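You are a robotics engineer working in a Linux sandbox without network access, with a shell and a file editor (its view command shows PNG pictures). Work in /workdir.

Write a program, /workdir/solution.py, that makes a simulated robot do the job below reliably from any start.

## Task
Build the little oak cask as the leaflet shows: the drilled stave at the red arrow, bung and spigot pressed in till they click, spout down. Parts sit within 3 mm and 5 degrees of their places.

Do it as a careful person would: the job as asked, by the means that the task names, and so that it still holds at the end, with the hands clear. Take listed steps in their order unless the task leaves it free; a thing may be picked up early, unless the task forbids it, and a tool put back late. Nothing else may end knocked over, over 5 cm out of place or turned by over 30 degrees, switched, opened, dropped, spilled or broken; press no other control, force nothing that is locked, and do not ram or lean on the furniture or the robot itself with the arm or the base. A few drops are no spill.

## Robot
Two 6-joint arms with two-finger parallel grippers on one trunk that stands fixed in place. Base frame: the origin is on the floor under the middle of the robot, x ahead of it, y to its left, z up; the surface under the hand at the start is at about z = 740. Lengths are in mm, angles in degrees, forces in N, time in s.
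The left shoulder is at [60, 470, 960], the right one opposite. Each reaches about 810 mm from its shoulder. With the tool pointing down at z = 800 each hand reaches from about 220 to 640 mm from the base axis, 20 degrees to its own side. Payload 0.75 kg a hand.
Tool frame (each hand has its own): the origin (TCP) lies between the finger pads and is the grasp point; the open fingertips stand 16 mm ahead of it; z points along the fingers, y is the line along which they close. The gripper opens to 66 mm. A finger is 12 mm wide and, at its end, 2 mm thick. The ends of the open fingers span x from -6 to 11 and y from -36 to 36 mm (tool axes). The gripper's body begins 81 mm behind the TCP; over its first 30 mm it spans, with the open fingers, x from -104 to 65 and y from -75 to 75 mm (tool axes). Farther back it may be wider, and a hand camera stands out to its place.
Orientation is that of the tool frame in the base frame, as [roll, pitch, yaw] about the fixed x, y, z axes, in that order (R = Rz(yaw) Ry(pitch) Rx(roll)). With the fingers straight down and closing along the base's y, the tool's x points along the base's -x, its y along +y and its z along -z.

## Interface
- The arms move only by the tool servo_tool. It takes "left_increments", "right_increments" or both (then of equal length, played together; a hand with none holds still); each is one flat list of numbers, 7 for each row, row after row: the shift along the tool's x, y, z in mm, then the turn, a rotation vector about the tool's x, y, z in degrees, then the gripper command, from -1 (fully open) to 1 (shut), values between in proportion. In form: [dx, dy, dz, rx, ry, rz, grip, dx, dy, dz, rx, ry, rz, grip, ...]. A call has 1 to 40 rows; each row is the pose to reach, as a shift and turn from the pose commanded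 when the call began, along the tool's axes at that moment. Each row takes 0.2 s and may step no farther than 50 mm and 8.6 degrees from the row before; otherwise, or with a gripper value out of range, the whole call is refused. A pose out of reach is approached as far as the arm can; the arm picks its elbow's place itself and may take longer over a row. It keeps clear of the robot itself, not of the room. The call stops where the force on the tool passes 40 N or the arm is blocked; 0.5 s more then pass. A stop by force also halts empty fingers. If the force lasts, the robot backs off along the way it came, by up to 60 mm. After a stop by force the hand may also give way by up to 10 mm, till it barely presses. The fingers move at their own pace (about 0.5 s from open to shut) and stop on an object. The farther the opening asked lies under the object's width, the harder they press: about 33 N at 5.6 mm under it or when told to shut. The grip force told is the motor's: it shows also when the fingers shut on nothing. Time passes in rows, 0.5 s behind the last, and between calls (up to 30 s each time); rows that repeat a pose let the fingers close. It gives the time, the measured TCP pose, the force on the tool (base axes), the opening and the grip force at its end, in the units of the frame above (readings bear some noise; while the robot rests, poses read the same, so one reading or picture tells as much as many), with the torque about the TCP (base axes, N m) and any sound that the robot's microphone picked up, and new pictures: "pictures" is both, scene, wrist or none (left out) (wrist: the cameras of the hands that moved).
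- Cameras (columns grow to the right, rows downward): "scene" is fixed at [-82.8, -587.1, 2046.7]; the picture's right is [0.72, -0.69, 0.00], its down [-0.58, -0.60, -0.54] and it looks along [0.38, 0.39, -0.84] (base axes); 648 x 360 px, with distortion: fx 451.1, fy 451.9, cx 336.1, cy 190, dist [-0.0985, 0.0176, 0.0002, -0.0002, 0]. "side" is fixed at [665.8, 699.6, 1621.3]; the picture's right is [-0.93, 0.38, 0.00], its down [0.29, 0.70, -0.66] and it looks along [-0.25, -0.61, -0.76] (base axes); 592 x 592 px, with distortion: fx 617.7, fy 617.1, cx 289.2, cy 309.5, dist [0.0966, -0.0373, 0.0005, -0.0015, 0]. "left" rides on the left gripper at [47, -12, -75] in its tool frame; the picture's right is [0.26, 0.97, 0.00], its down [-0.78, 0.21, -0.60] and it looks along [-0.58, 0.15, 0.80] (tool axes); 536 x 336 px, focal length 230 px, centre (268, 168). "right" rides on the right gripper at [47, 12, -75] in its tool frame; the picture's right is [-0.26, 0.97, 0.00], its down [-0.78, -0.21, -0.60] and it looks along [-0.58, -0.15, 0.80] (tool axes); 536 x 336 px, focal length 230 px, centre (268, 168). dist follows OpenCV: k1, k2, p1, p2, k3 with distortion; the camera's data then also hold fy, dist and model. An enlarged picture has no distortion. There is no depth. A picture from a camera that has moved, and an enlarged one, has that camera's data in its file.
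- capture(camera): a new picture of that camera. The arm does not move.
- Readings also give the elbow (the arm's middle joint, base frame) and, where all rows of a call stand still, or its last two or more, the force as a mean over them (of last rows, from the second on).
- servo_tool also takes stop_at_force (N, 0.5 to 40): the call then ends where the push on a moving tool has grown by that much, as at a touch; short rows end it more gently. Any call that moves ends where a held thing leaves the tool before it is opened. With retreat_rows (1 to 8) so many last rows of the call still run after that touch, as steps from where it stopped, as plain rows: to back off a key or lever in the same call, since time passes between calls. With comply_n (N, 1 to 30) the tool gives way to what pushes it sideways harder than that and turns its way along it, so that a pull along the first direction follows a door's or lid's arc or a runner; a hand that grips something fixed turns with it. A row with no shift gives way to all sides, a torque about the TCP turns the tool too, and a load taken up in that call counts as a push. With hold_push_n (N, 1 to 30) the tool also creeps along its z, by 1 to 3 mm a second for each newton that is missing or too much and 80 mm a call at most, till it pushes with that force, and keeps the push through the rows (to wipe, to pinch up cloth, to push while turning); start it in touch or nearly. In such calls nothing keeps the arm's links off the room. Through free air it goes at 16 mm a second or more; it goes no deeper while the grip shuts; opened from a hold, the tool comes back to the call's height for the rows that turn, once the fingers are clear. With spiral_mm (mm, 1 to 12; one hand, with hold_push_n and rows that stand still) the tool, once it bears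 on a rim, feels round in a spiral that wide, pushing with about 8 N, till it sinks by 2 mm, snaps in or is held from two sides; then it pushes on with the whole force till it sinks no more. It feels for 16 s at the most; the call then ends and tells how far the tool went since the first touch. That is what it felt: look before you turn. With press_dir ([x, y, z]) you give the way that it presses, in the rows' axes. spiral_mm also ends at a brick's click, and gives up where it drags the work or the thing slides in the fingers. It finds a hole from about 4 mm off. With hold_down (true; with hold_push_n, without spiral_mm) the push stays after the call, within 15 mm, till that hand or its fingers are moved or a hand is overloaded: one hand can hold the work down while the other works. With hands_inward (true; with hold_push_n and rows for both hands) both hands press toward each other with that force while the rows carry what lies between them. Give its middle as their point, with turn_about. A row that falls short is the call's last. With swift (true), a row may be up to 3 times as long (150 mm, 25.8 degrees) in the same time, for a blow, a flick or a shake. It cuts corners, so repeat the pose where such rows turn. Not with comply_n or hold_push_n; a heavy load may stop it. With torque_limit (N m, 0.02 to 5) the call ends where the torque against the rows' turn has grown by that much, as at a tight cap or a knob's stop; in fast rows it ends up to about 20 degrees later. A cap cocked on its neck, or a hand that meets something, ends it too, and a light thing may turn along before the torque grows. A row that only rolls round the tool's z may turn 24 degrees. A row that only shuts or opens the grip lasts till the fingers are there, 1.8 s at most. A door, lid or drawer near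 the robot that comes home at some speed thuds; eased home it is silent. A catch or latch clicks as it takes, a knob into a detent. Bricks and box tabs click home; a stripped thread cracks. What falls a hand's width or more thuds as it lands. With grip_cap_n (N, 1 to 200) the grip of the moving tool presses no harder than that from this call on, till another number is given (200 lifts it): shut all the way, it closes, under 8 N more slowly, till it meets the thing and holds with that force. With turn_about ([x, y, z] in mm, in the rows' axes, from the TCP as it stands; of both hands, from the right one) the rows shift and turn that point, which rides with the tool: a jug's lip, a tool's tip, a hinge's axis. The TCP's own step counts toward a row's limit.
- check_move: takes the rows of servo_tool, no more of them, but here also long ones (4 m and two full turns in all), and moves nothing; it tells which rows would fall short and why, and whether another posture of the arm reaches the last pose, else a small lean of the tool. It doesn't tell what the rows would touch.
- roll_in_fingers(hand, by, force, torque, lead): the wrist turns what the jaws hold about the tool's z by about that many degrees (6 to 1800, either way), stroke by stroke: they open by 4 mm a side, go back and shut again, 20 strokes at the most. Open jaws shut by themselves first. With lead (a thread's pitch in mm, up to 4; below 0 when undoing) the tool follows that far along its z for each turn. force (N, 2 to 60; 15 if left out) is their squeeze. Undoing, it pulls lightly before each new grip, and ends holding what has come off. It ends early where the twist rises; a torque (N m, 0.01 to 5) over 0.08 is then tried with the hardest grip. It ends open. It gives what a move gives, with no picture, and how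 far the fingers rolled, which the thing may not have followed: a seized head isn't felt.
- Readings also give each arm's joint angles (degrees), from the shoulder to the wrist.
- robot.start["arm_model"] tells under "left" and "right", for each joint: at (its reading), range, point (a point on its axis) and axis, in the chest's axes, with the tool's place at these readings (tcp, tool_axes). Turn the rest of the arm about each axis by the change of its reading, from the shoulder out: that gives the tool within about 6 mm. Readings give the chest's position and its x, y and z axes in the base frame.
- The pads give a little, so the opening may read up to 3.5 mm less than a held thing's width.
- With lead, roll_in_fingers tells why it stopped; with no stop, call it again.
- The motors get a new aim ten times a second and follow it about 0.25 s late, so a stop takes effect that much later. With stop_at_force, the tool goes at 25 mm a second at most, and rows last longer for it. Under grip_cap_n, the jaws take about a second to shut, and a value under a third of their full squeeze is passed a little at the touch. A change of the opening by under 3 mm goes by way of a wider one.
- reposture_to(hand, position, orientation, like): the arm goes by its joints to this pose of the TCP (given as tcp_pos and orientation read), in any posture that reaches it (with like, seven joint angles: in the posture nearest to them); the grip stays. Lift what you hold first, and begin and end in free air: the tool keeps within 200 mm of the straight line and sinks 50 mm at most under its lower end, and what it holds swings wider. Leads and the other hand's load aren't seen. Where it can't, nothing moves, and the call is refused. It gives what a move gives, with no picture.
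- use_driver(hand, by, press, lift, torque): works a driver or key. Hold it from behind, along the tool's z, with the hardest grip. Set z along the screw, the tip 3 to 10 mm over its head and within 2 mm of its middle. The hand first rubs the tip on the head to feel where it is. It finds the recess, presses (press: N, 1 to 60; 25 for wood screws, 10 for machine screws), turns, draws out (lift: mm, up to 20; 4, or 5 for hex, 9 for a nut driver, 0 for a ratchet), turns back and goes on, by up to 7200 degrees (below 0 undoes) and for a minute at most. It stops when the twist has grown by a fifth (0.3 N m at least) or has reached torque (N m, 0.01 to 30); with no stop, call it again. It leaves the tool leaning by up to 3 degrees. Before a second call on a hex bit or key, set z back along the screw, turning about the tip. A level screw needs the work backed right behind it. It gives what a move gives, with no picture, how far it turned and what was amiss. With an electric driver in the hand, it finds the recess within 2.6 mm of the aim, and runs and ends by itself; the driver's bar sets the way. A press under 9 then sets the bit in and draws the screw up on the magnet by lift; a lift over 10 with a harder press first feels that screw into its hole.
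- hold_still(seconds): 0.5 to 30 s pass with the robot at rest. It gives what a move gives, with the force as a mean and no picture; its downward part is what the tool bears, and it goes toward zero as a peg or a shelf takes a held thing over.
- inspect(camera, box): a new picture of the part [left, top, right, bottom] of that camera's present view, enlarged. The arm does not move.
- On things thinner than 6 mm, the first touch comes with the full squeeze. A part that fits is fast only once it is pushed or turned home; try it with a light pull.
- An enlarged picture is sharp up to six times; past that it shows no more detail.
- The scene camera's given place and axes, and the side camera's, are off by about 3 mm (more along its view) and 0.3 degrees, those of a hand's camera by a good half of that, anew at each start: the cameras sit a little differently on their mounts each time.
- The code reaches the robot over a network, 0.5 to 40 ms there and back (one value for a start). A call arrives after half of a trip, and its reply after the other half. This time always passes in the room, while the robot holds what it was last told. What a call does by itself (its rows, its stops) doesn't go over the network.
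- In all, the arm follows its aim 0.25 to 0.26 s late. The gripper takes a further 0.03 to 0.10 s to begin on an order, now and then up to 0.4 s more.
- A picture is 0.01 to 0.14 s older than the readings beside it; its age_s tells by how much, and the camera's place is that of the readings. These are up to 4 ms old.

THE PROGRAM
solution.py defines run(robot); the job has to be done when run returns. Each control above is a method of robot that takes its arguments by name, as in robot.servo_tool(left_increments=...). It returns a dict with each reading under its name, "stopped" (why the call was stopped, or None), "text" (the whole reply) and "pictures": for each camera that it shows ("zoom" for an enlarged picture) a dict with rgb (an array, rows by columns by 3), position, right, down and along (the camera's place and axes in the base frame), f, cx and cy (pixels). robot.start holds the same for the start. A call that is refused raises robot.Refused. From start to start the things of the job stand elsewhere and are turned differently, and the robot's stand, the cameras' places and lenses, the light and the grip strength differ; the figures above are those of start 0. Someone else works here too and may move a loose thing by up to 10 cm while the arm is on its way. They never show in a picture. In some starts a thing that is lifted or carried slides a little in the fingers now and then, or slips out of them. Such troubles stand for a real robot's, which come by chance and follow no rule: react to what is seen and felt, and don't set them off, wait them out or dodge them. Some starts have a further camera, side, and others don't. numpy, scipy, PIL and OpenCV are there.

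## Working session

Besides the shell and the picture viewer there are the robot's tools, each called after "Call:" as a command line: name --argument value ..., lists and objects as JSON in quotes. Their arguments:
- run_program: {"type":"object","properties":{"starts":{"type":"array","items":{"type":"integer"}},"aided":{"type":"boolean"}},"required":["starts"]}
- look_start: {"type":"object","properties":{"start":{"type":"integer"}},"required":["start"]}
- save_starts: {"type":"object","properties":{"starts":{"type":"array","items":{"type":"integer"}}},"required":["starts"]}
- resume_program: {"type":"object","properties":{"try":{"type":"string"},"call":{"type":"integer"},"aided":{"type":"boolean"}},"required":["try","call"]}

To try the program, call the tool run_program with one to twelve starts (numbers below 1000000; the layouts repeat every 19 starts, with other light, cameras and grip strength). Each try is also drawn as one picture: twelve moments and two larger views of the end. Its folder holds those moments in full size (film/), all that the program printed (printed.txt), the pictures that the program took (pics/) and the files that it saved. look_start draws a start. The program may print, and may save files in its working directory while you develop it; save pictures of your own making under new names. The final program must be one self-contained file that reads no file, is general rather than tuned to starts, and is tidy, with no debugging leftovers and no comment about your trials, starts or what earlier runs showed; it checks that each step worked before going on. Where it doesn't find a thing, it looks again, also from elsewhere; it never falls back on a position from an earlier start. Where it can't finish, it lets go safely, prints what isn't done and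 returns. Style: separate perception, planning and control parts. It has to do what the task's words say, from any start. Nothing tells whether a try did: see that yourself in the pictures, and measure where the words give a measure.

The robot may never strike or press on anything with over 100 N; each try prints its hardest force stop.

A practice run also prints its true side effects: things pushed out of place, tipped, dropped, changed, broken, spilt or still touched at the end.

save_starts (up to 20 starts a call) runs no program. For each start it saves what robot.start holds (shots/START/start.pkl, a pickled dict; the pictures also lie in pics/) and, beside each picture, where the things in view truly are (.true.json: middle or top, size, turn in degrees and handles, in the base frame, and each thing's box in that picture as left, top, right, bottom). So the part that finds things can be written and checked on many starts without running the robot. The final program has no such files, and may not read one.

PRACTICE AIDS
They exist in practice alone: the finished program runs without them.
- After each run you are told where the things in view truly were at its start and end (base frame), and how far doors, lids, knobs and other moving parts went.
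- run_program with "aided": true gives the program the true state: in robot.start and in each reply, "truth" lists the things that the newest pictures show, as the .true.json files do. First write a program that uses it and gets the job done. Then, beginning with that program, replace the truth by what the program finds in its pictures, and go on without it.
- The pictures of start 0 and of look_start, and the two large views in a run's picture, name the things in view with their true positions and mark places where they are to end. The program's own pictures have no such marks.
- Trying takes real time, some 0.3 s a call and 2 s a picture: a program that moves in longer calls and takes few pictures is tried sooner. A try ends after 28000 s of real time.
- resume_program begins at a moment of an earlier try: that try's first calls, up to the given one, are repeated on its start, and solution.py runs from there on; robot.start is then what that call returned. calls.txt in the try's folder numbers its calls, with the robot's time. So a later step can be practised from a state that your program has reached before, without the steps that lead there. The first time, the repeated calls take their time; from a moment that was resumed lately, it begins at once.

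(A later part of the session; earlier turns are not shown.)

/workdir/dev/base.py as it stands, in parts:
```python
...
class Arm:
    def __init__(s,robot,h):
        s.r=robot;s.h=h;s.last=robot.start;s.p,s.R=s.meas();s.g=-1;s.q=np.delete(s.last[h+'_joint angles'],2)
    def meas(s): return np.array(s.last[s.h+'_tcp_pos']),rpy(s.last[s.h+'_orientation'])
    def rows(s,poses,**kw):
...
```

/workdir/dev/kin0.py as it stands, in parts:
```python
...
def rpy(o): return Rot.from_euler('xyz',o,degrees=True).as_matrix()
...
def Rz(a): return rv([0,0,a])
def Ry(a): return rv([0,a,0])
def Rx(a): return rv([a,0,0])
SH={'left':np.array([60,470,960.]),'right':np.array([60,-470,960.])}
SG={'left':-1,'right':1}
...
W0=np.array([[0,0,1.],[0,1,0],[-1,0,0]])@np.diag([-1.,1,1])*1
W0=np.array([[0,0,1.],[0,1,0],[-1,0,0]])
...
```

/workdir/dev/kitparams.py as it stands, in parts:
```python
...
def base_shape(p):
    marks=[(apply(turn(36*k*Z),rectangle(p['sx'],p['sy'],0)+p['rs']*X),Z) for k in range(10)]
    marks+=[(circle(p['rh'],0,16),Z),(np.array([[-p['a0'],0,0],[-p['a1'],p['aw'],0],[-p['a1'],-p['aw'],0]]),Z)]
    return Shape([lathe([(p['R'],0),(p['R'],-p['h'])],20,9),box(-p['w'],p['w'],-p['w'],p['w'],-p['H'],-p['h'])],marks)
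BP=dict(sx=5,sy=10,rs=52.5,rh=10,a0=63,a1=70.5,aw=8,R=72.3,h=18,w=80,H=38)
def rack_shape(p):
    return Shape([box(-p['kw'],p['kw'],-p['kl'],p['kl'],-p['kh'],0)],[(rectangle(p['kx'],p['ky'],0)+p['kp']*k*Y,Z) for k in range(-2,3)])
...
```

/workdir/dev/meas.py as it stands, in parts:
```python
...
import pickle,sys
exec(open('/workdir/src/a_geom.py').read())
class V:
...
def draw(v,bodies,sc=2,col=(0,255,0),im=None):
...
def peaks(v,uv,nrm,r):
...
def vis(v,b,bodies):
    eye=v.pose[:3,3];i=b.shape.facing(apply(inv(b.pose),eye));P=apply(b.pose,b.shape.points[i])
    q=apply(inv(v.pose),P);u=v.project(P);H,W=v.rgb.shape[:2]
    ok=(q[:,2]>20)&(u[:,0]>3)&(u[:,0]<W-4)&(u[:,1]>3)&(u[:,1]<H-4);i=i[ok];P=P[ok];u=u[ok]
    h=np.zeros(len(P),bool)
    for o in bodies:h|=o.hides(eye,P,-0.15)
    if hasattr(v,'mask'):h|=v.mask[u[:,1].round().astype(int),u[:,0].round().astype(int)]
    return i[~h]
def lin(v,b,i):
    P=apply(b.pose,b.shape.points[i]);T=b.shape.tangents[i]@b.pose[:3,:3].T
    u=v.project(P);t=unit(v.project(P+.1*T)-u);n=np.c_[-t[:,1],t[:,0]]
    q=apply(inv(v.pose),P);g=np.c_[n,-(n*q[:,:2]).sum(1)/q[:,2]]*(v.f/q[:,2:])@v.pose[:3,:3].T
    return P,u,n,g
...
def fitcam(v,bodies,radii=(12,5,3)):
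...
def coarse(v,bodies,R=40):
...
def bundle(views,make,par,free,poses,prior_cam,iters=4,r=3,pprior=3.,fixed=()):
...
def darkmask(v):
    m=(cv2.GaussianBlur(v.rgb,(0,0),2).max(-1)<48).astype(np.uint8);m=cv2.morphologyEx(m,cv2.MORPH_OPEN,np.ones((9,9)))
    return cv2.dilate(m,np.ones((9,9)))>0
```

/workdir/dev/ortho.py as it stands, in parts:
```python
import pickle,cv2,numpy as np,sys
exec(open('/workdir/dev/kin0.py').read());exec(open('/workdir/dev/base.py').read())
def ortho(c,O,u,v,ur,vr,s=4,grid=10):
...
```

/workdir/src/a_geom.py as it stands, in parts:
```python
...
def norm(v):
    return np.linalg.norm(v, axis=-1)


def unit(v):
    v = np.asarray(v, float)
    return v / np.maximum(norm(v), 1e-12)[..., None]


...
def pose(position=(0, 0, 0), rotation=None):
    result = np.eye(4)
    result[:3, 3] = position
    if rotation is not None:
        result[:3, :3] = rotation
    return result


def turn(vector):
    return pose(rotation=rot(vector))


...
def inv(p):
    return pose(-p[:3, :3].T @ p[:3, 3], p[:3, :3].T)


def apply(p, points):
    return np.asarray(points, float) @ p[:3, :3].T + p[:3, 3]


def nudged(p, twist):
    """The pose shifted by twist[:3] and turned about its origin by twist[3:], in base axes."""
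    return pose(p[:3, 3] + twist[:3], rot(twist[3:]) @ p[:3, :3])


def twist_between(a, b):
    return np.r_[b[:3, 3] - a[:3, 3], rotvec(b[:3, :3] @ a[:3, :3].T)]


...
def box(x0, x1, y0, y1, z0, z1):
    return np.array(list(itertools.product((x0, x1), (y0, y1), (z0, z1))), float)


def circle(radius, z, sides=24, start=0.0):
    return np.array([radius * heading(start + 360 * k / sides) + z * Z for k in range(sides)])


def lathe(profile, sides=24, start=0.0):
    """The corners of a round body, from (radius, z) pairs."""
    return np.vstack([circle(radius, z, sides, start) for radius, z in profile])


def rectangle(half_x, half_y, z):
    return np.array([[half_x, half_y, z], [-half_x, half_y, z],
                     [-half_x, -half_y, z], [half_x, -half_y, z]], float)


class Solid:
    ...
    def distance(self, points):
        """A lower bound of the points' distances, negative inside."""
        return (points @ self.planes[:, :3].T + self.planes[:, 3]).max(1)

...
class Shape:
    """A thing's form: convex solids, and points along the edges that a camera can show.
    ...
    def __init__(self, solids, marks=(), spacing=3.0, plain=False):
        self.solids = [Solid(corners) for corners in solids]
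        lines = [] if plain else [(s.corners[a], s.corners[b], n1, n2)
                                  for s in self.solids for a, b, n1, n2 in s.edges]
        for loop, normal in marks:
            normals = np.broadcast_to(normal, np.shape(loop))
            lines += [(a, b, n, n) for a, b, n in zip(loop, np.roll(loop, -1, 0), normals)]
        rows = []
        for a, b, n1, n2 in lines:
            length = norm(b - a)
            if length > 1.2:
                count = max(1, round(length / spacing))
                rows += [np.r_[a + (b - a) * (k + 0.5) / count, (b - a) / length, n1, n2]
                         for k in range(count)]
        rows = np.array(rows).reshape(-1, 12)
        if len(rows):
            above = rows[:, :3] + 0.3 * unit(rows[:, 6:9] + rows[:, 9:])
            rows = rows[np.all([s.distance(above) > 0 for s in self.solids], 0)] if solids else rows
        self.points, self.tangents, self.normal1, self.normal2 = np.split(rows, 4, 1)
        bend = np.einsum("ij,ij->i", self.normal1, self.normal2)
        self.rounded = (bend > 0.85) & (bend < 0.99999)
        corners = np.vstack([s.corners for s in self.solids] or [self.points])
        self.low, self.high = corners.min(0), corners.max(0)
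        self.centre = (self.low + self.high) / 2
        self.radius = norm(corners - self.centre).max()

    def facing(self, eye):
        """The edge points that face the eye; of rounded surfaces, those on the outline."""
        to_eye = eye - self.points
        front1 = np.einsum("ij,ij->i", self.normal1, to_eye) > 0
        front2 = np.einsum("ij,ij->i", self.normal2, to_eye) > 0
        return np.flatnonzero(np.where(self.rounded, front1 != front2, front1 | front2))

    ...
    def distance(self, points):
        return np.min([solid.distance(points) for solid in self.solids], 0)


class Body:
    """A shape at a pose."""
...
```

View /workdir/tmp/m.png

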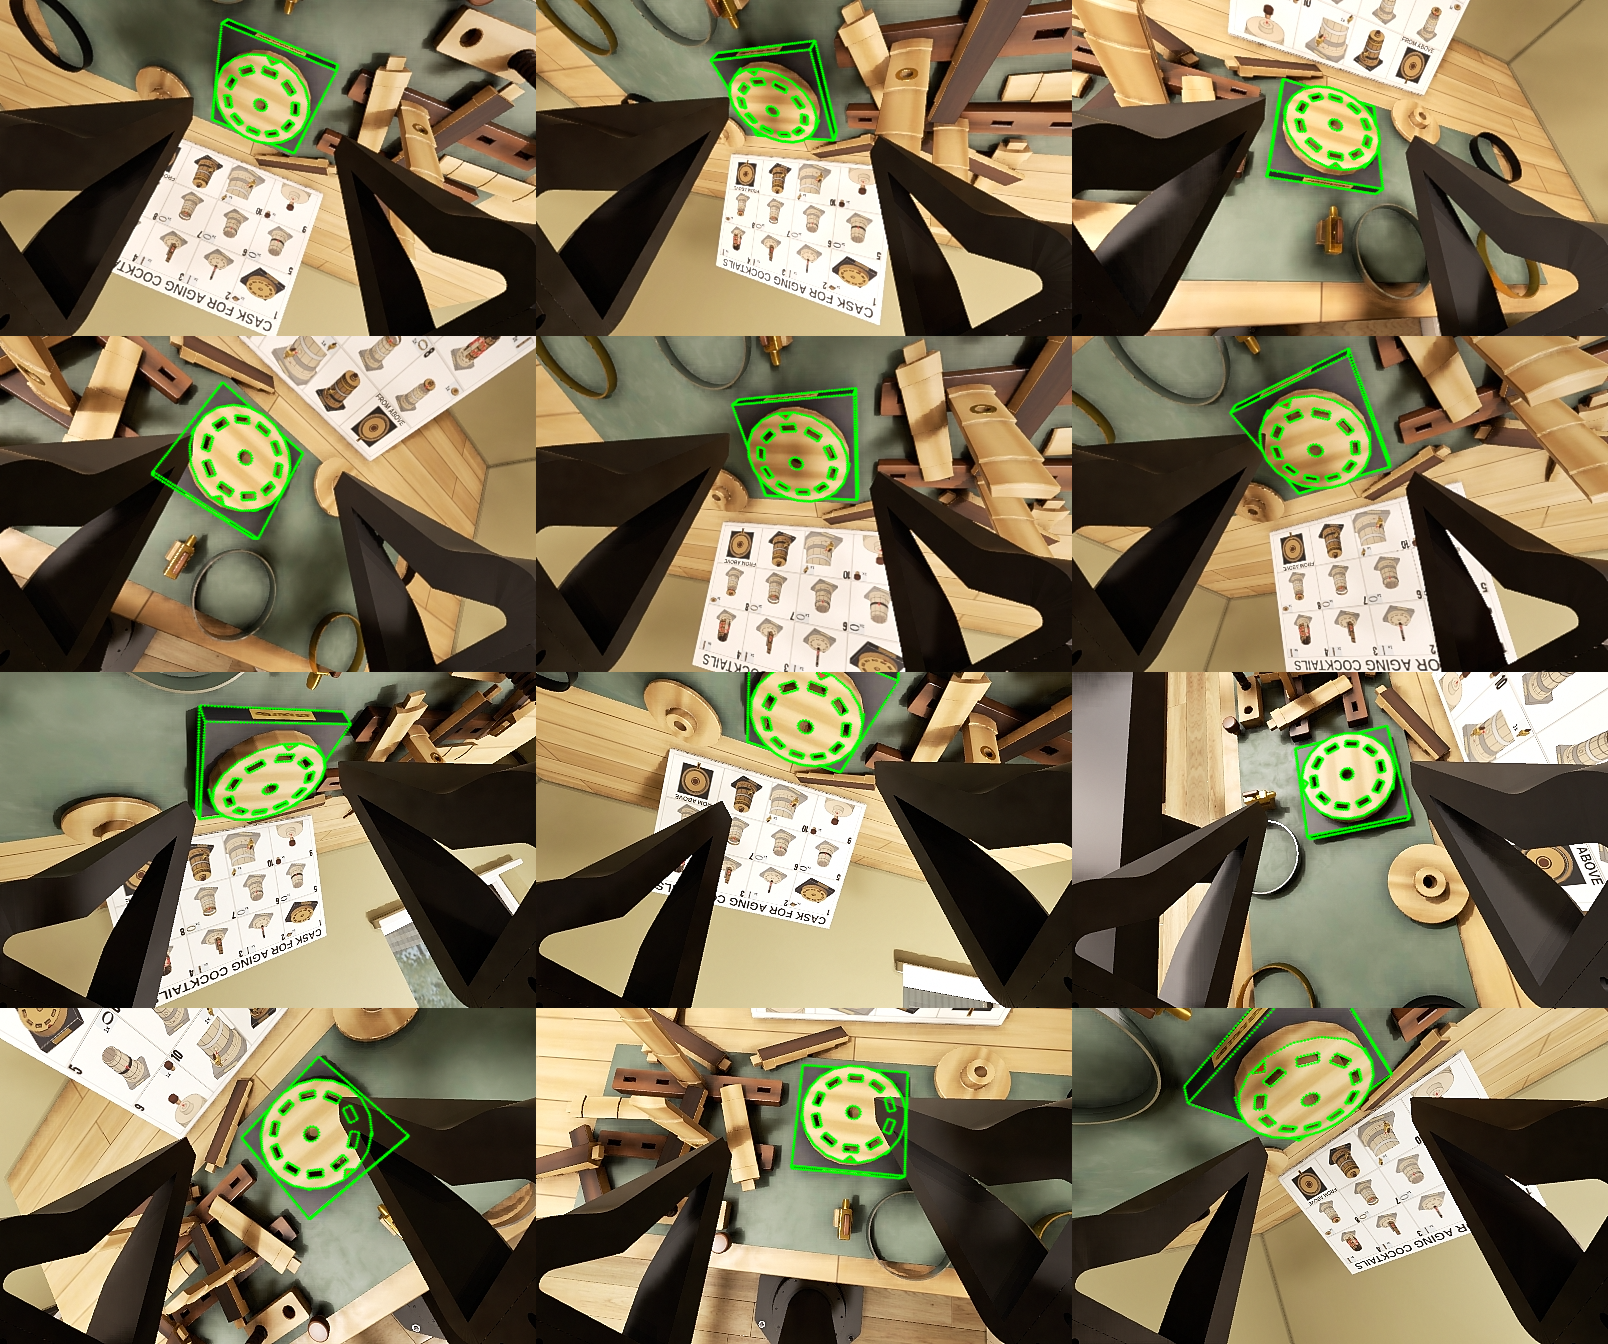

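```bash
cd /workdir; cat > tmp/t2.py <<'E'
exec(open('dev/meas.py').read());exec(open('dev/kitparams.py').read())
reg=pickle.load(open('tmp/reg0.pkl','rb'))
vs=[]
for n,p in reg:
    v=V(n);v.mask=darkmask(v);v.p0=v.pose.copy();v.pose=pose([-2,-18,0])@p;vs.append(v)
def hit(v,px,z):
    d=v.pose[:3,:3]@np.r_[(np.array(px)-[v.cx,v.cy])/v.f,1];return v.pose[:3,3]+d*(z-v.pose[2,3])/d[2]
s=V('runs/005_start0/s2')
for px,z in [((199,307),771),((102,274),771),((233,230),771),((390,507),771),((261,560),771),((385,555),750),((290,474),771)]:print(px,hit(s,px,z).round(1))
s=V('runs/005_start0/s1')
for px,z in [((248,351),750),((326,328),750),((243,297),770),((325,273),770),((216,313),750)]:print(px,hit(s,px,z).round(1))
d=pickle.load(open('shots/0/start.pkl','rb'))['pictures']['side']
def hitd(c,px,z):
    K=np.array([[c['f'],0,c['cx']],[0,c['fy'],c['cy']],[0,0,1]]);x,y=cv2.undistortPoints(np.array([[px]],float),K,c['dist'])[0,0]
    d=c['along']+x*c['right']+y*c['down'];return c['position']+d*(z-c['position'][2])/d[2]
for px in [(229,565),(425,487),(238,174),(110,193)]:print('mat',hitd(d,px,750).round(1))
for n in ['side_base','scene_base']:vs.append(V('runs/007_start0/'+n))
for n in ['s00','s15','s16','s17','s18']:vs.append(V('runs/006_start0/'+n))
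for v in vs[-7:]:v.p0=v.pose.copy()
poses=[pose([519,-23,788]),pose([448,278,768]),pose([553,278,768])]
make=lambda p:[base_shape(p),rack_shape(p),rack_shape(p)]
B=[Body('',s,p) for s,p in zip(make(BP),poses)]
for v in vs[-7:]:coarse(v,B[:1] if v in vs[-7:-4] else B[1:]);print(fitcam(v,B))
pr=[(v.p0,(15,5)) for v in vs]
B=bundle(vs,make,BP,'sx sy rs rh a0 a1 aw R h w H kw kl kh kx ky'.split(),poses,pr,6,4,fixed=[(1,range(6))])
for p in poses:print(twist_between(np.eye(4),p).round(2))
pickle.dump([(v.n,v.pose) for v in vs],open('tmp/reg1.pkl','wb'))
cv2.imwrite('tmp/m.png',np.hstack([draw(vs[i],B,1) for i in (-5,-4,-2)]))
E
time python3 tmp/t2.py
```

```text
(199, 307) [358.9 170.9 771. ]
(102, 274) [379.  150.6 771. ]
(233, 230) [338.8 150.7 771. ]
(390, 507) [339.9 248.4 771. ]
(261, 560) [378.5 250.1 771. ]
(385, 555) [340.  250.2 750. ]
(290, 474) [359.8 229.2 771. ]
(248, 351) [383.2  -3.8 750. ]
(326, 328) [360.3  -3.5 750. ]
(243, 297) [383.7  -6.  770. ]
(325, 273) [359.9  -5.7 770. ]
(216, 313) [386.1 -20.  750. ]
mat [628.4 393.9 750. ]
mat [324.4 398.5 750. ]
mat [ 330.1 -426.3  750. ]
mat [ 614.  -465.6  750. ]
0.5553824373262759
0.36048317133392116
0.5133152231715924
0.35054899433715675
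0.4201877567299099
0.3221824861067134
0.36586161186042004
0 0.499 {'sx': 3.9, 'sy': 9.46, 'rs': 52.8, 'rh': 9.6, 'a0': 62.81, 'a1': 72.14, 'aw': 10.05, 'R': 72.57, 'h': 19.91, 'w': 80.26, 'H': 37.48, 'kw': 17.88, 'kl': 130.83, 'kh': 16.76, 'kx': 4.26, 'ky': 10.41}
1 0.517 {'sx': 3.89, 'sy': 9.46, 'rs': 52.94, 'rh': 9.64, 'a0': 62.9, 'a1': 72.21, 'aw': 9.91, 'R': 72.7, 'h': 20.06, 'w': 80.42, 'H': 37.2, 'kw': 17.87, 'kl': 129.68, 'kh': 16.77, 'kx': 3.98, 'ky': 10.33}
2 0.519 {'sx': 3.89, 'sy': 9.46, 'rs': 52.94, 'rh': 9.64, 'a0': 62.89, 'a1': 72.18, 'aw': 9.89, 'R': 72.7, 'h': 20.06, 'w': 80.42, 'H': 37.19, 'kw': 17.85, 'kl': 129.03, 'kh': 16.73, 'kx': 3.99, 'ky': 10.3}
3 0.519 {'sx': 3.89, 'sy': 9.47, 'rs': 52.96, 'rh': 9.65, 'a0': 62.92, 'a1': 72.23, 'aw': 9.9, 'R': 72.73, 'h': 20.07, 'w': 80.45, 'H': 37.23, 'kw': 17.86, 'kl': 128.6, 'kh': 16.69, 'kx': 3.99, 'ky': 10.31}
4 0.52 {'sx': 3.89, 'sy': 9.47, 'rs': 52.98, 'rh': 9.65, 'a0': 62.94, 'a1': 72.24, 'aw': 9.91, 'R': 72.75, 'h': 20.07, 'w': 80.48, 'H': 37.23, 'kw': 17.85, 'kl': 128.21, 'kh': 16.72, 'kx': 4.0, 'ky': 10.32}
5 0.52 {'sx': 3.9, 'sy': 9.48, 'rs': 53.0, 'rh': 9.65, 'a0': 62.96, 'a1': 72.28, 'aw': 9.92, 'R': 72.78, 'h': 20.08, 'w': 80.51, 'H': 37.25, 'kw': 17.87, 'kl': 128.02, 'kh': 16.65, 'kx': 3.99, 'ky': 10.32}
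[ 5.1963e+02 -2.2810e+01  7.8650e+02  3.7000e-01  4.5000e-01  1.4000e-01]
[448. 278. 768.   0.  -0.   0.]
[ 5.5338e+02  2.7640e+02  7.6734e+02  2.8000e-01 -6.3000e-01  3.1000e-01]
real	0m43.971s
user	0m56.744s
sys	0m6.105s
```

View /workdir/tmp/m.png

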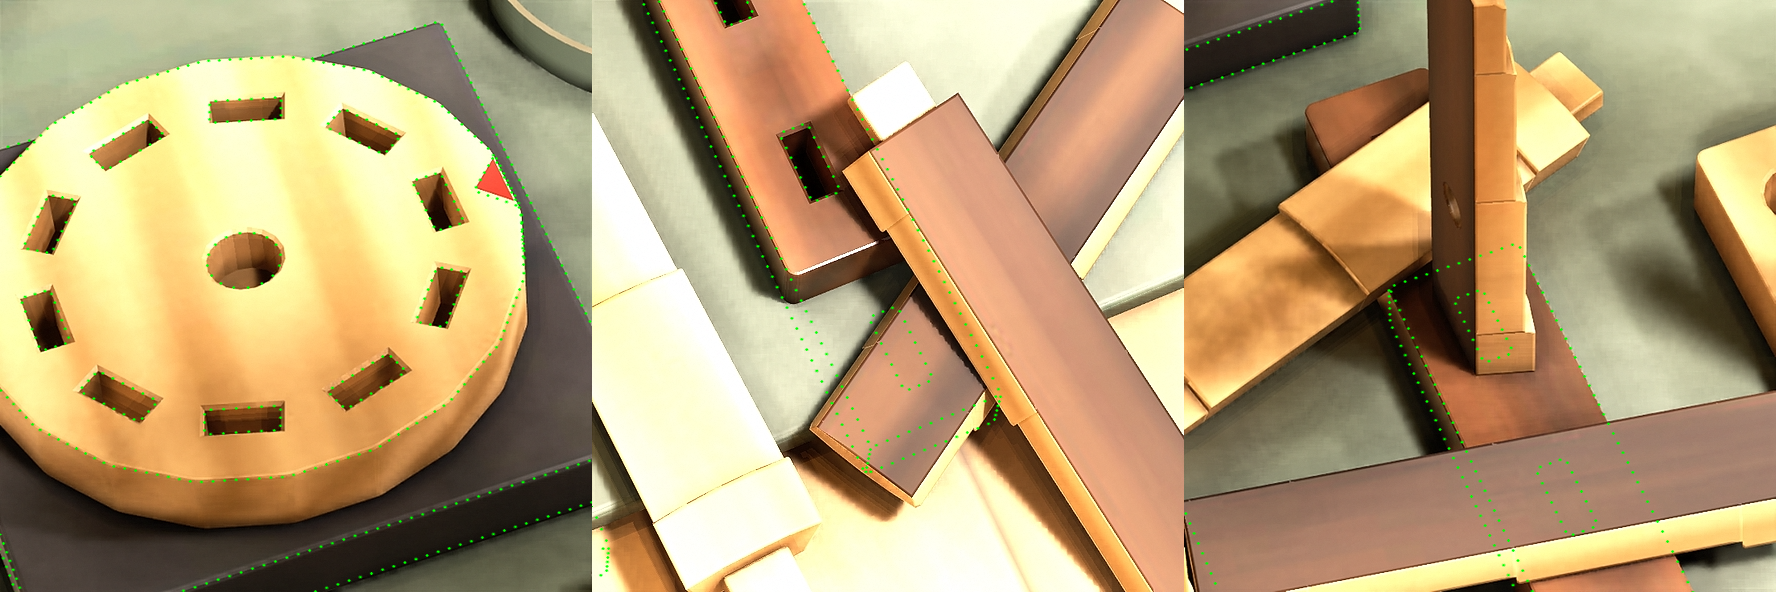

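```bash
cd /workdir; python3 - <<'E'
s=open('src/a_geom.py').read()
old=s[s.index("        if len(rows):\n            above"):s.index("        self.points, self.tangents")]
new='''        if len(rows) and solids:
            points, n1, n2 = rows[:, :3], rows[:, 6:9], rows[:, 9:]
            rows = rows[self._ends_face(points, n1, n2) | self._ends_face(points, n2, n1)]
'''
s=s.replace(old,new)
s=s.replace('''    def facing(self, eye):''','''    def _ends_face(self, points, normal, other):
        """Whether an exposed face ends at these points, rather than running on flush."""
        outward = 0.3 * unit(other - normal * np.einsum("ij,ij->i", normal, other)[:, None])
        exposed = self.distance(points - outward + 0.02 * normal) > 0
        meets_wall = self.distance(points + outward + 0.02 * normal) < 0
        drops_off = self.distance(points + outward - 0.02 * normal) > 0
        return exposed & (meets_wall | drops_off | (norm(outward) < 0.1))

    def facing(self, eye):''')
open('src/a_geom.py','w').write(s)
E
cat >> dev/kitparams.py <<'E'
def kit_shape(p):
    marks=[(apply(turn(36*k*Z),rectangle(p['sx'],p['sy'],0)+p['rs']*X-p['sd']*Z),Z) for k in range(0)]
    marks=[(apply(turn(36*k*Z),rectangle(p['sx'],p['sy'],0)+p['rs']*X),Z) for k in range(10)]
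    marks+=[(circle(p['rh'],0,16),Z),(np.array([[-p['a0'],0,0],[-p['a1'],p['aw'],0],[-p['a1'],-p['aw'],0]]),Z)]
    m=-p['H']
    so=[lathe([(p['R'],0),(p['R'],-p['h'])],20,9),box(-p['w'],p['w'],-p['w'],p['w'],m,-p['h'])]
    for x in(p['k1'],p['k1']+105):
        so.append(box(x-p['kw'],x+p['kw'],p['k0']-p['kl'],p['k0']+p['kl'],m,m+p['kh']))
        marks+=[(rectangle(p['kx'],p['ky'],m+p['kh'])+(p['k0']+54*k)*Y+x*X,Z) for k in range(-2,3)]
    so.append(box(p['hx']-p['hw'],p['hx']+p['hw'],p['hy']-p['hl'],p['hy']+p['hl'],m,m+p['hh']))
    marks+=[(circle(p['hr'],m+p['hh'],16)+[p['hx'],p['hy']-28,0],Z)]
    so.append(box(p['bx']-p['bl'],p['bx']+p['bl'],p['by']-p['bw'],p['by']+p['bw'],m,m+p['bh']))
    so.append(box(p['m0'],p['m1'],p['m2'],p['m3'],m-10,m))
    return Shape(so,marks,4)
KP=dict(BP,sd=0,sx=3.9,sy=9.5,rs=53,rh=9.65,a0=63,a1=72,aw=10,R=72.8,h=20,w=80.5,H=37,kh=17,kx=4,k1=-71.5,k0=247,kl=132,hx=-161.5,hy=218,hw=20,hl=50,hh=21,hr=9,bx=-149,by=5,bl=12,bw=10,bh=20,m0=-196,m1=106,m2=-435,m3=416)
E
cat > tmp/t2.py <<'E'
exec(open('dev/meas.py').read());exec(open('dev/kitparams.py').read())
reg=pickle.load(open('tmp/reg1.pkl','rb'))
vs=[]
for n,p in reg:
    v=V(n);v.mask=darkmask(v)&('cal' in n);v.p0=v.pose.copy();v.pose=p;vs.append(v)
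make=lambda p:[kit_shape(p)]
poses=[pose([519.5,-23,787])]
B=[Body('',s,p) for s,p in zip(make(KP),poses)]
for v in vs[-4:]:v.pose=v.p0@inv(vs[-5].p0)@vs[-5].pose;fitcam(v,B)
ims=[]
for v in vs[-7:]:print(twist_between(v.p0,v.pose).round(1))
pr=[(v.p0,(15,5)) for v in vs]
fr='sx sy rs rh R h w H kw kl kh kx ky k1 k0 hx hy hw hl hh hr bx by bl bw bh m0 m1 m2 m3'.split()
import io,contextlib
with contextlib.redirect_stdout(io.StringIO()):B=bundle(vs,make,KP,fr,poses,pr,2,7,fixed=[(0,range(6))])
B=bundle(vs,make,KP,fr,poses,pr,2,3,fixed=[(0,range(6))])
pickle.dump(([(v.n,v.pose) for v in vs],KP),open('tmp/reg2.pkl','wb'))
cv2.imwrite('tmp/m.png',np.vstack([np.hstack([draw(vs[i],B,1.5) for i in j]) for j in ((0,15),(40,48))]))
E
time python3 tmp/t2.py
```

```text
[ 5.1 -1.   6.1  0.1  0.4  0.2]
[ 10.7 -21.9  13.1   0.2   0.8   0.1]
[ 4.1 -1.8  7.3  0.1  0.3  0.2]
[19.5  0.8  0.9 -0.1  1.4  0.2]
[-18.1 -27.3   8.2   1.7  -0.9   0.4]
[-14.9  11.4   1.9  -0.8  -0.8   0.3]
[-4.7  7.2 -7.8 -0.8 -0.2  0.1]
0 0.514 {'sx': 3.88, 'sy': 9.41, 'rs': 52.64, 'rh': 9.59, 'R': 72.12, 'h': 19.63, 'w': 79.88, 'H': 38.57, 'kw': 17.85, 'kl': 134.66, 'kh': 17.13, 'kx': 3.97, 'ky': 9.89, 'k1': -70.1, 'k0': 244.04, 'hx': -160.21, 'hy': 215.32, 'hw': 19.92, 'hl': 49.77, 'hh': 21.56, 'hr': 8.88, 'bx': -147.24, 'by': 2.73, 'bl': 11.93, 'bw': 8.87, 'bh': 19.75, 'm0': -199.89, 'm1': 108.18, 'm2': -433.92, 'm3': 409.27}
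1 0.514 {'sx': 3.88, 'sy': 9.41, 'rs': 52.63, 'rh': 9.59, 'R': 72.12, 'h': 19.63, 'w': 79.88, 'H': 38.56, 'kw': 17.85, 'kl': 134.64, 'kh': 17.12, 'kx': 3.98, 'ky': 9.89, 'k1': -70.11, 'k0': 244.02, 'hx': -160.2, 'hy': 215.27, 'hw': 19.92, 'hl': 49.75, 'hh': 21.54, 'hr': 8.87, 'bx': -147.23, 'by': 2.71, 'bl': 11.93, 'bw': 8.88, 'bh': 19.77, 'm0': -199.87, 'm1': 108.17, 'm2': -433.27, 'm3': 409.17}
real	0m41.308s
user	0m51.684s
sys	0m4.503s
```

View /workdir/tmp/m.png

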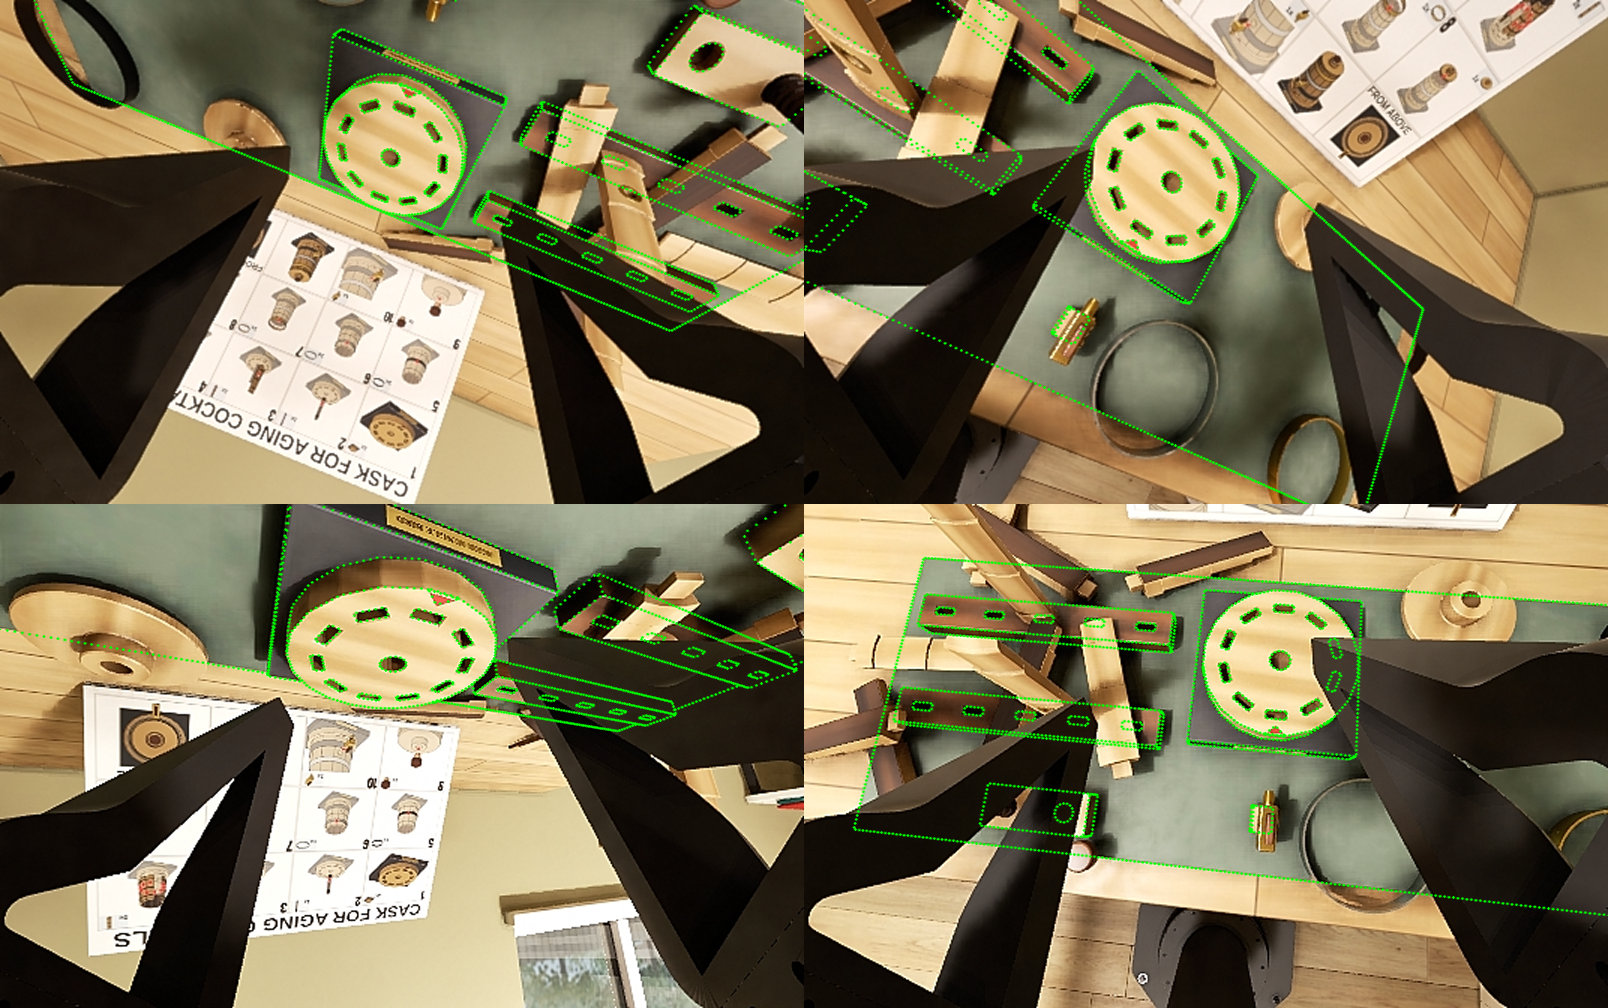

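```bash
cd /workdir; cat >> dev/kitparams.py <<'E'
KP.update(sx=3.9,sy=9.4,rs=52.6,rh=9.6,R=72.1,h=20,w=80,H=39.5,kw=18,kl=135,kh=18,kx=4,ky=9.6,k1=-70,k0=244,hx=-160,hy=215,hh=22,hr=9,bx=-147.2,by=2.7,bw=9,bh=20,m0=-200,m1=108,m2=-432,m3=410)
E
cat > tmp/t3.py <<'E'
exec(open('dev/meas.py').read());exec(open('dev/kitparams.py').read())
import glob
B=[Body('',kit_shape(KP),pose([518,-20,789.5]))]
out={}
for st in (0,17):
  for f in sorted(glob.glob(f'runs/007_start{st}/cal_*.pkl')):
    v=V(f[:-4]);v.p0=v.pose.copy();v.mask=darkmask(v);coarse(v,B);sc=fitcam(v,B,(10,8,5,3,3))
    h=f.split('_')[-2];out.setdefault((st,h),[]).append((v.p0,v.pose,v.c['read'],sc))
pickle.dump(out,open('tmp/reg3.pkl','wb'))
E
python3 tmp/t3.py; cat > tmp/t4.py <<'E'
exec(open('dev/kin0.py').read());exec(open('src/a_geom.py').read())
from scipy.optimize import least_squares
np.set_printoptions(suppress=True,precision=2,linewidth=170)
D=pickle.load(open('tmp/reg3.pkl','rb')) if (pickle:=__import__('pickle')) else 0
def chain(h,q):
    s=SG[h];R1=Rz(s*q[0]);R2=R1@Ry(q[1]);e=SH[h]+R2@[59.55,0,300];R3=R2@Ry(q[2]-90);w=e+R3@[LF,0,0]
    R4=R3@Rx(s*q[3]);R5=R4@Ry(q[4]);R=R5@Rx(s*q[5])@W0
    return np.array([SH[h],SH[h],e,w,w,w]),np.array([s*Z,R1[:,1],R1[:,1],s*R3[:,0],R4[:,1],s*R5[:,0]]),pose(w+LT*R[:,2],R)
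def grav(h,q):
    P,A,T=chain(h,q);ms=[(1,(P[1]+P[2])/2,.8),(2,P[2]*.5+P[3]*.5,.75),(5,apply(T,[8,0,-115]),.9)]
    return np.array([sum(A[j]@np.cross(c-P[j],[0,0,-9.81*m])/1000 for k,c,m in ms if k>=j) for j in range(6)])
for (st,h),L in D.items():
    rows=[];prev=None
    for p0,p1,r,sc in L:
        q=np.delete(r[h+'_joint angles'],2);P,A,T=chain(h,q)
        T=pose(r[h+'_tcp_pos'],rpy(r[h+'_orientation']));mount=inv(T)@p0
        tw=twist_between(p0,p1);C=p0[:3,3]
        J=np.r_[np.radians(np.cross(A,C-P)).T,A.T]
        M=np.zeros((6,6));M[:3,:3]=T[:3,:3];M[3:,3:]=T[:3,:3]
        if prev is not None: rows.append((tw,J,M,grav(h,q),np.sign(q-prev),sc,q))
        prev=q
    if st==0 and h=='left':print(mount.round(3))
    W=np.array([1,1,1,5,5,5.])
    for name in ['off','off+grav','off+grav+sign','off+grav+dir','all']:
        As=[]
        for tw,J,M,g,dr,sc,q in rows:
            a=[M,J]
            if name!='off':a.append(J*g)
            if 'sign' in name or name=='all':a.append(J*np.tanh(g/.03))
            if 'dir' in name or name=='all':a.append(J*dr)
            As.append(np.hstack(a)*W[:,None])
        A=np.vstack(As);y=np.hstack([r[0]*W for r in rows]);pr=np.r_[[1/2]*3,[1/.25]*3,[1/3]*(A.shape[1]-6)]
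        w=np.ones(len(y))
        for it in range(8):
            x=np.linalg.solve((A.T*w)@A+np.diag(pr**2),A.T@(y*w));e=(y-A@x).reshape(-1,6);w=np.repeat(1/(1+(e**2).mean(1)/2),6)
        print(st,h,name,'med res',np.median(np.abs(e/W),0),'p90',np.percentile(np.abs(e/W),90,0))
    print(x.reshape(-1,6))
E
python3 tmp/t4.py
```

```text
[[  0.25  -0.78  -0.58  45.99]
 [  0.97   0.2    0.15 -12.73]
 [ -0.    -0.6    0.8  -75.3 ]
 [  0.     0.     0.     1.  ]]
0 left off med res [1.1  1.48 1.34 0.4  0.29 0.41] p90 [3.51 5.82 6.38 1.09 0.67 1.12]
0 left off+grav med res [1.13 1.48 1.55 0.4  0.24 0.33] p90 [3.67 5.5  6.19 1.26 0.72 1.03]
0 left off+grav+sign med res [1.08 1.63 1.51 0.34 0.24 0.32] p90 [3.91 5.54 6.08 1.15 0.66 0.99]
0 left off+grav+dir med res [1.4  1.6  1.27 0.28 0.21 0.23] p90 [3.29 5.64 6.2  1.45 0.9  0.63]
0 left all med res [1.37 1.59 1.32 0.28 0.22 0.22] p90 [3.31 5.62 6.12 1.41 0.83 0.66]
[[ 0.97  0.41 -1.53  0.05 -0.05  0.02]
 [-0.76 -0.42 -0.94  1.82  0.24 -2.24]
 [ 0.    0.09  0.48  0.37  0.69  0.18]
 [ 0.   -0.42 -0.94 -0.09 -0.06  0.06]
 [-0.14 -0.12 -0.14 -0.28 -0.04 -0.31]]
0 right off med res [1.9  1.53 0.96 0.27 0.46 0.46] p90 [3.27 2.68 1.83 0.61 1.   0.77]
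0 right off+grav med res [1.72 1.62 0.75 0.35 0.3  0.41] p90 [3.43 2.79 1.63 0.8  0.68 0.79]
0 right off+grav+sign med res [1.66 1.49 0.82 0.36 0.31 0.32] p90 [3.26 2.8  1.67 0.8  0.7  0.88]
0 right off+grav+dir med res [1.33 1.25 0.72 0.24 0.22 0.21] p90 [3.22 2.87 1.7  0.73 0.79 0.57]
0 right all med res [1.22 1.24 0.72 0.27 0.22 0.22] p90 [3.21 2.87 1.7  0.76 0.78 0.56]
[[-1.98  2.09 -1.45 -0.08 -0.11 -0.01]
 [ 1.99  0.14 -0.99 -4.77 -1.15  3.85]
 [ 0.    0.02  0.44  0.75 -0.27  0.01]
 [ 0.    0.14 -0.99  0.01 -0.09  0.06]
 [-0.2  -0.03 -0.07 -0.29 -0.15 -0.29]]
17 left off med res [4.07 3.23 3.17 0.64 0.54 0.56] p90 [ 7.11 12.07  9.81  2.06  1.56  2.24]
17 left off+grav med res [3.81 3.31 2.81 0.63 0.6  0.53] p90 [ 6.63 11.88  9.79  2.12  1.55  2.18]
17 left off+grav+sign med res [3.15 3.71 2.66 0.55 0.54 0.54] p90 [ 6.41 11.6   9.93  2.18  1.65  1.98]
17 left off+grav+dir med res [3.26 3.62 2.96 0.64 0.55 0.58] p90 [ 7.27 12.3   9.89  2.28  1.55  2.14]
17 left all med res [3.1  3.64 2.66 0.54 0.53 0.56] p90 [ 7.31 11.85 10.18  2.39  1.69  1.92]
[[-0.97 -0.45  4.04  0.02 -0.02  0.01]
 [ 0.36  0.69 -1.11 -2.74  3.51 -1.7 ]
 [ 0.    0.01 -0.02  0.75  0.76 -0.12]
 [ 0.    0.69 -1.11 -0.11  0.08 -0.78]
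 [-0.01  0.13  0.3  -0.02  0.2   0.07]]
17 right off med res [1.59 1.13 1.21 0.17 0.2  0.23] p90 [8.48 4.51 3.29 2.25 2.88 1.19]
17 right off+grav med res [1.36 1.14 1.06 0.2  0.2  0.21] p90 [8.55 4.61 3.26 2.27 2.77 1.2 ]
17 right off+grav+sign med res [1.38 1.19 1.06 0.2  0.2  0.21] p90 [8.55 4.67 3.35 2.27 2.8  1.17]
17 right off+grav+dir med res [1.17 1.04 1.07 0.2  0.22 0.24] p90 [8.52 4.35 3.28 2.3  2.77 1.23]
17 right all med res [1.17 1.02 1.05 0.2  0.21 0.25] p90 [8.46 4.37 3.27 2.34 2.79 1.24]
[[ 0.07  0.45 -2.88  0.1  -0.19 -0.04]
 [-0.16  0.69 -0.59 -0.53  0.7  -4.12]
 [ 0.   -0.07  0.12 -0.26 -0.25  0.25]
 [ 0.    0.69 -0.59  0.03  0.05 -0.08]
 [-0.06 -0.02 -0.01 -0.04 -0.   -0.1 ]]
```

```bash
cd /workdir; cat > tmp/t5.py <<'E'
exec(open('dev/kin0.py').read());exec(open('dev/meas.py').read());exec(open('dev/kitparams.py').read())
src=open('tmp/t4.py').read();exec(src[src.index('def chain'):src.index('for (st,h)')])
np.set_printoptions(suppress=True,precision=2,linewidth=170)
import glob
D=pickle.load(open('tmp/reg3.pkl','rb'))
B=[Body('',kit_shape(KP),pose([518,-20,789.5]))]
def info(v):
    i=vis(v,B[0],B);P,u,n,g=lin(v,B[0],i);d,W=peaks(v,u,n,2.5);w=(W*np.exp(-.5*d**2)).max(1)
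    J=-np.c_[g,np.radians(np.cross(P-v.pose[:3,3],g))];return (J.T*w)@J/10
out={}
for (st,h),L in D.items():
    vs=[V(f[:-4]) for f in sorted(glob.glob(f'runs/007_start{st}/cal_{h}*.pkl'))]
    rows=[];prev=None;mounts=[]
    for v,(p0,p1,r,sc) in zip(vs,L):
        v.mask=darkmask(v);v.p0=p0;v.pose=p1;v.sc=sc
        q=np.delete(r[h+'_joint angles'],2);P,A,T=chain(h,q)
        T=pose(r[h+'_tcp_pos'],rpy(r[h+'_orientation']));mounts.append(twist_between(np.eye(4),inv(T)@p0))
        J=np.r_[np.radians(np.cross(A,p0[:3,3]-P)).T,A.T];M=np.zeros((6,6));M[:3,:3]=T[:3,:3];M[3:,3:]=T[:3,:3]
        v.q=q;v.J=J;v.M=M;v.g=grav(h,q);v.dr=np.sign(q-prev) if prev is not None else q*0;prev=q
        v.A=np.hstack([M,J,J*v.g,J*v.dr])
    print('mount',np.mean(mounts,0),np.std(mounts,0))
    pr=np.r_[[1/2]*3,[1/.25]*3,[1/3]*6,[1/1]*12]
    for it in range(3):
        Is=[np.linalg.inv(np.linalg.inv(info(v)+np.eye(6)*1e-4)+np.diag([.3]*3+[.05]*3)**2) for v in vs];tw=[twist_between(v.p0,v.pose) for v in vs];w=np.ones(len(vs))
        for k in range(8):
            x=np.linalg.solve(sum(a*v.A.T@I@v.A for a,v,I in zip(w,vs,Is))+np.diag(pr**2),sum(a*v.A.T@I@t for a,v,I,t in zip(w,vs,Is,tw)))
            w=np.array([1/(1+(t-v.A@x)@I@(t-v.A@x)/20) for v,I,t in zip(vs,Is,tw)])
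        if it<2:
          for v in vs:
            old=v.pose;v.pose=nudged(v.p0,v.A@x);sc=fitcam(v,B,(6,4,3,3))
            if sc<v.sc-.01:v.pose=old
            else:v.sc=sc
    e=np.array([t-v.A@x for v,t in zip(vs,tw)])
    print(st,h,'med',np.median(np.abs(e),0),'p90',np.percentile(np.abs(e),90,0),'sc',np.median([v.sc for v in vs]));print(x.reshape(-1,6))
    out[st,h]=[dict(tw=t,I=I,q=v.q,J=v.J,M=v.M,g=v.g,dr=v.dr,sc=v.sc,read=v.c['read']) for v,t,I in zip(vs,tw,Is)]
pickle.dump(out,open('tmp/reg5.pkl','wb'))
E
time python3 tmp/t5.py
```

```text
mount [ 46.52 -12.53 -74.87 -31.14 -23.99  72.51] [0.64 0.67 0.24 0.05 0.04 0.03]
0 left med [1.82 1.74 1.07 0.23 0.25 0.19] p90 [3.01 4.28 3.97 1.05 0.77 0.5 ] sc 0.5024071453408281
[[ 0.94  0.32 -0.5   0.04 -0.11  0.02]
 [-0.56 -0.97  0.45  1.54  0.22 -2.02]
 [ 0.    0.09 -0.1   0.25  0.51  1.06]
 [-0.09 -0.1  -0.18 -0.21 -0.04 -0.34]]
mount [ 47.12  12.53 -75.37 -25.66 -33.39 100.87] [0.23 0.3  0.19 0.05 0.04 0.03]
0 right med [1.72 1.81 1.34 0.27 0.27 0.26] p90 [3.01 2.68 2.13 0.62 0.72 0.47] sc 0.527162969232725
[[-2.24  2.23  0.46 -0.03 -0.17 -0.01]
 [ 1.91 -0.04  0.48 -4.67 -1.37  3.72]
 [ 0.    0.03 -0.15  0.65  0.57  0.06]
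 [-0.06 -0.01 -0.02 -0.14 -0.04 -0.36]]
mount [ 46.78 -11.89 -75.   -31.16 -23.97  72.41] [0.75 0.89 0.47 0.05 0.04 0.03]
17 left med [2.85 1.73 2.14 0.24 0.72 0.11] p90 [6.88 4.04 4.51 0.82 1.23 0.25] sc 0.4870377059618892
[[-2.84 -1.38  3.22 -0.09  0.19  0.03]
 [ 0.64  1.71 -1.03 -3.15  2.89 -1.65]
 [ 0.   -0.1  -0.08 -0.21  0.06  0.26]
 [ 0.01  0.02 -0.   -0.01 -0.04 -0.04]]
mount [ 47.19  12.57 -75.58 -25.69 -33.36 100.75] [0.28 0.3  0.15 0.06 0.04 0.03]
17 right med [1.81 0.93 1.07 0.17 0.38 0.07] p90 [3.75 1.65 2.5  0.33 0.53 0.16] sc 0.48139083064682714
[[-0.51 -0.21 -0.82 -0.01 -0.18 -0.03]
 [-0.02  0.57  0.11 -0.73  0.47 -4.07]
 [ 0.   -0.04 -0.05 -0.35 -0.06 -0.16]
 [ 0.01  0.   -0.   -0.03 -0.02 -0.09]]
real	0m21.894s
user	0m21.512s
sys	0m0.695s
```

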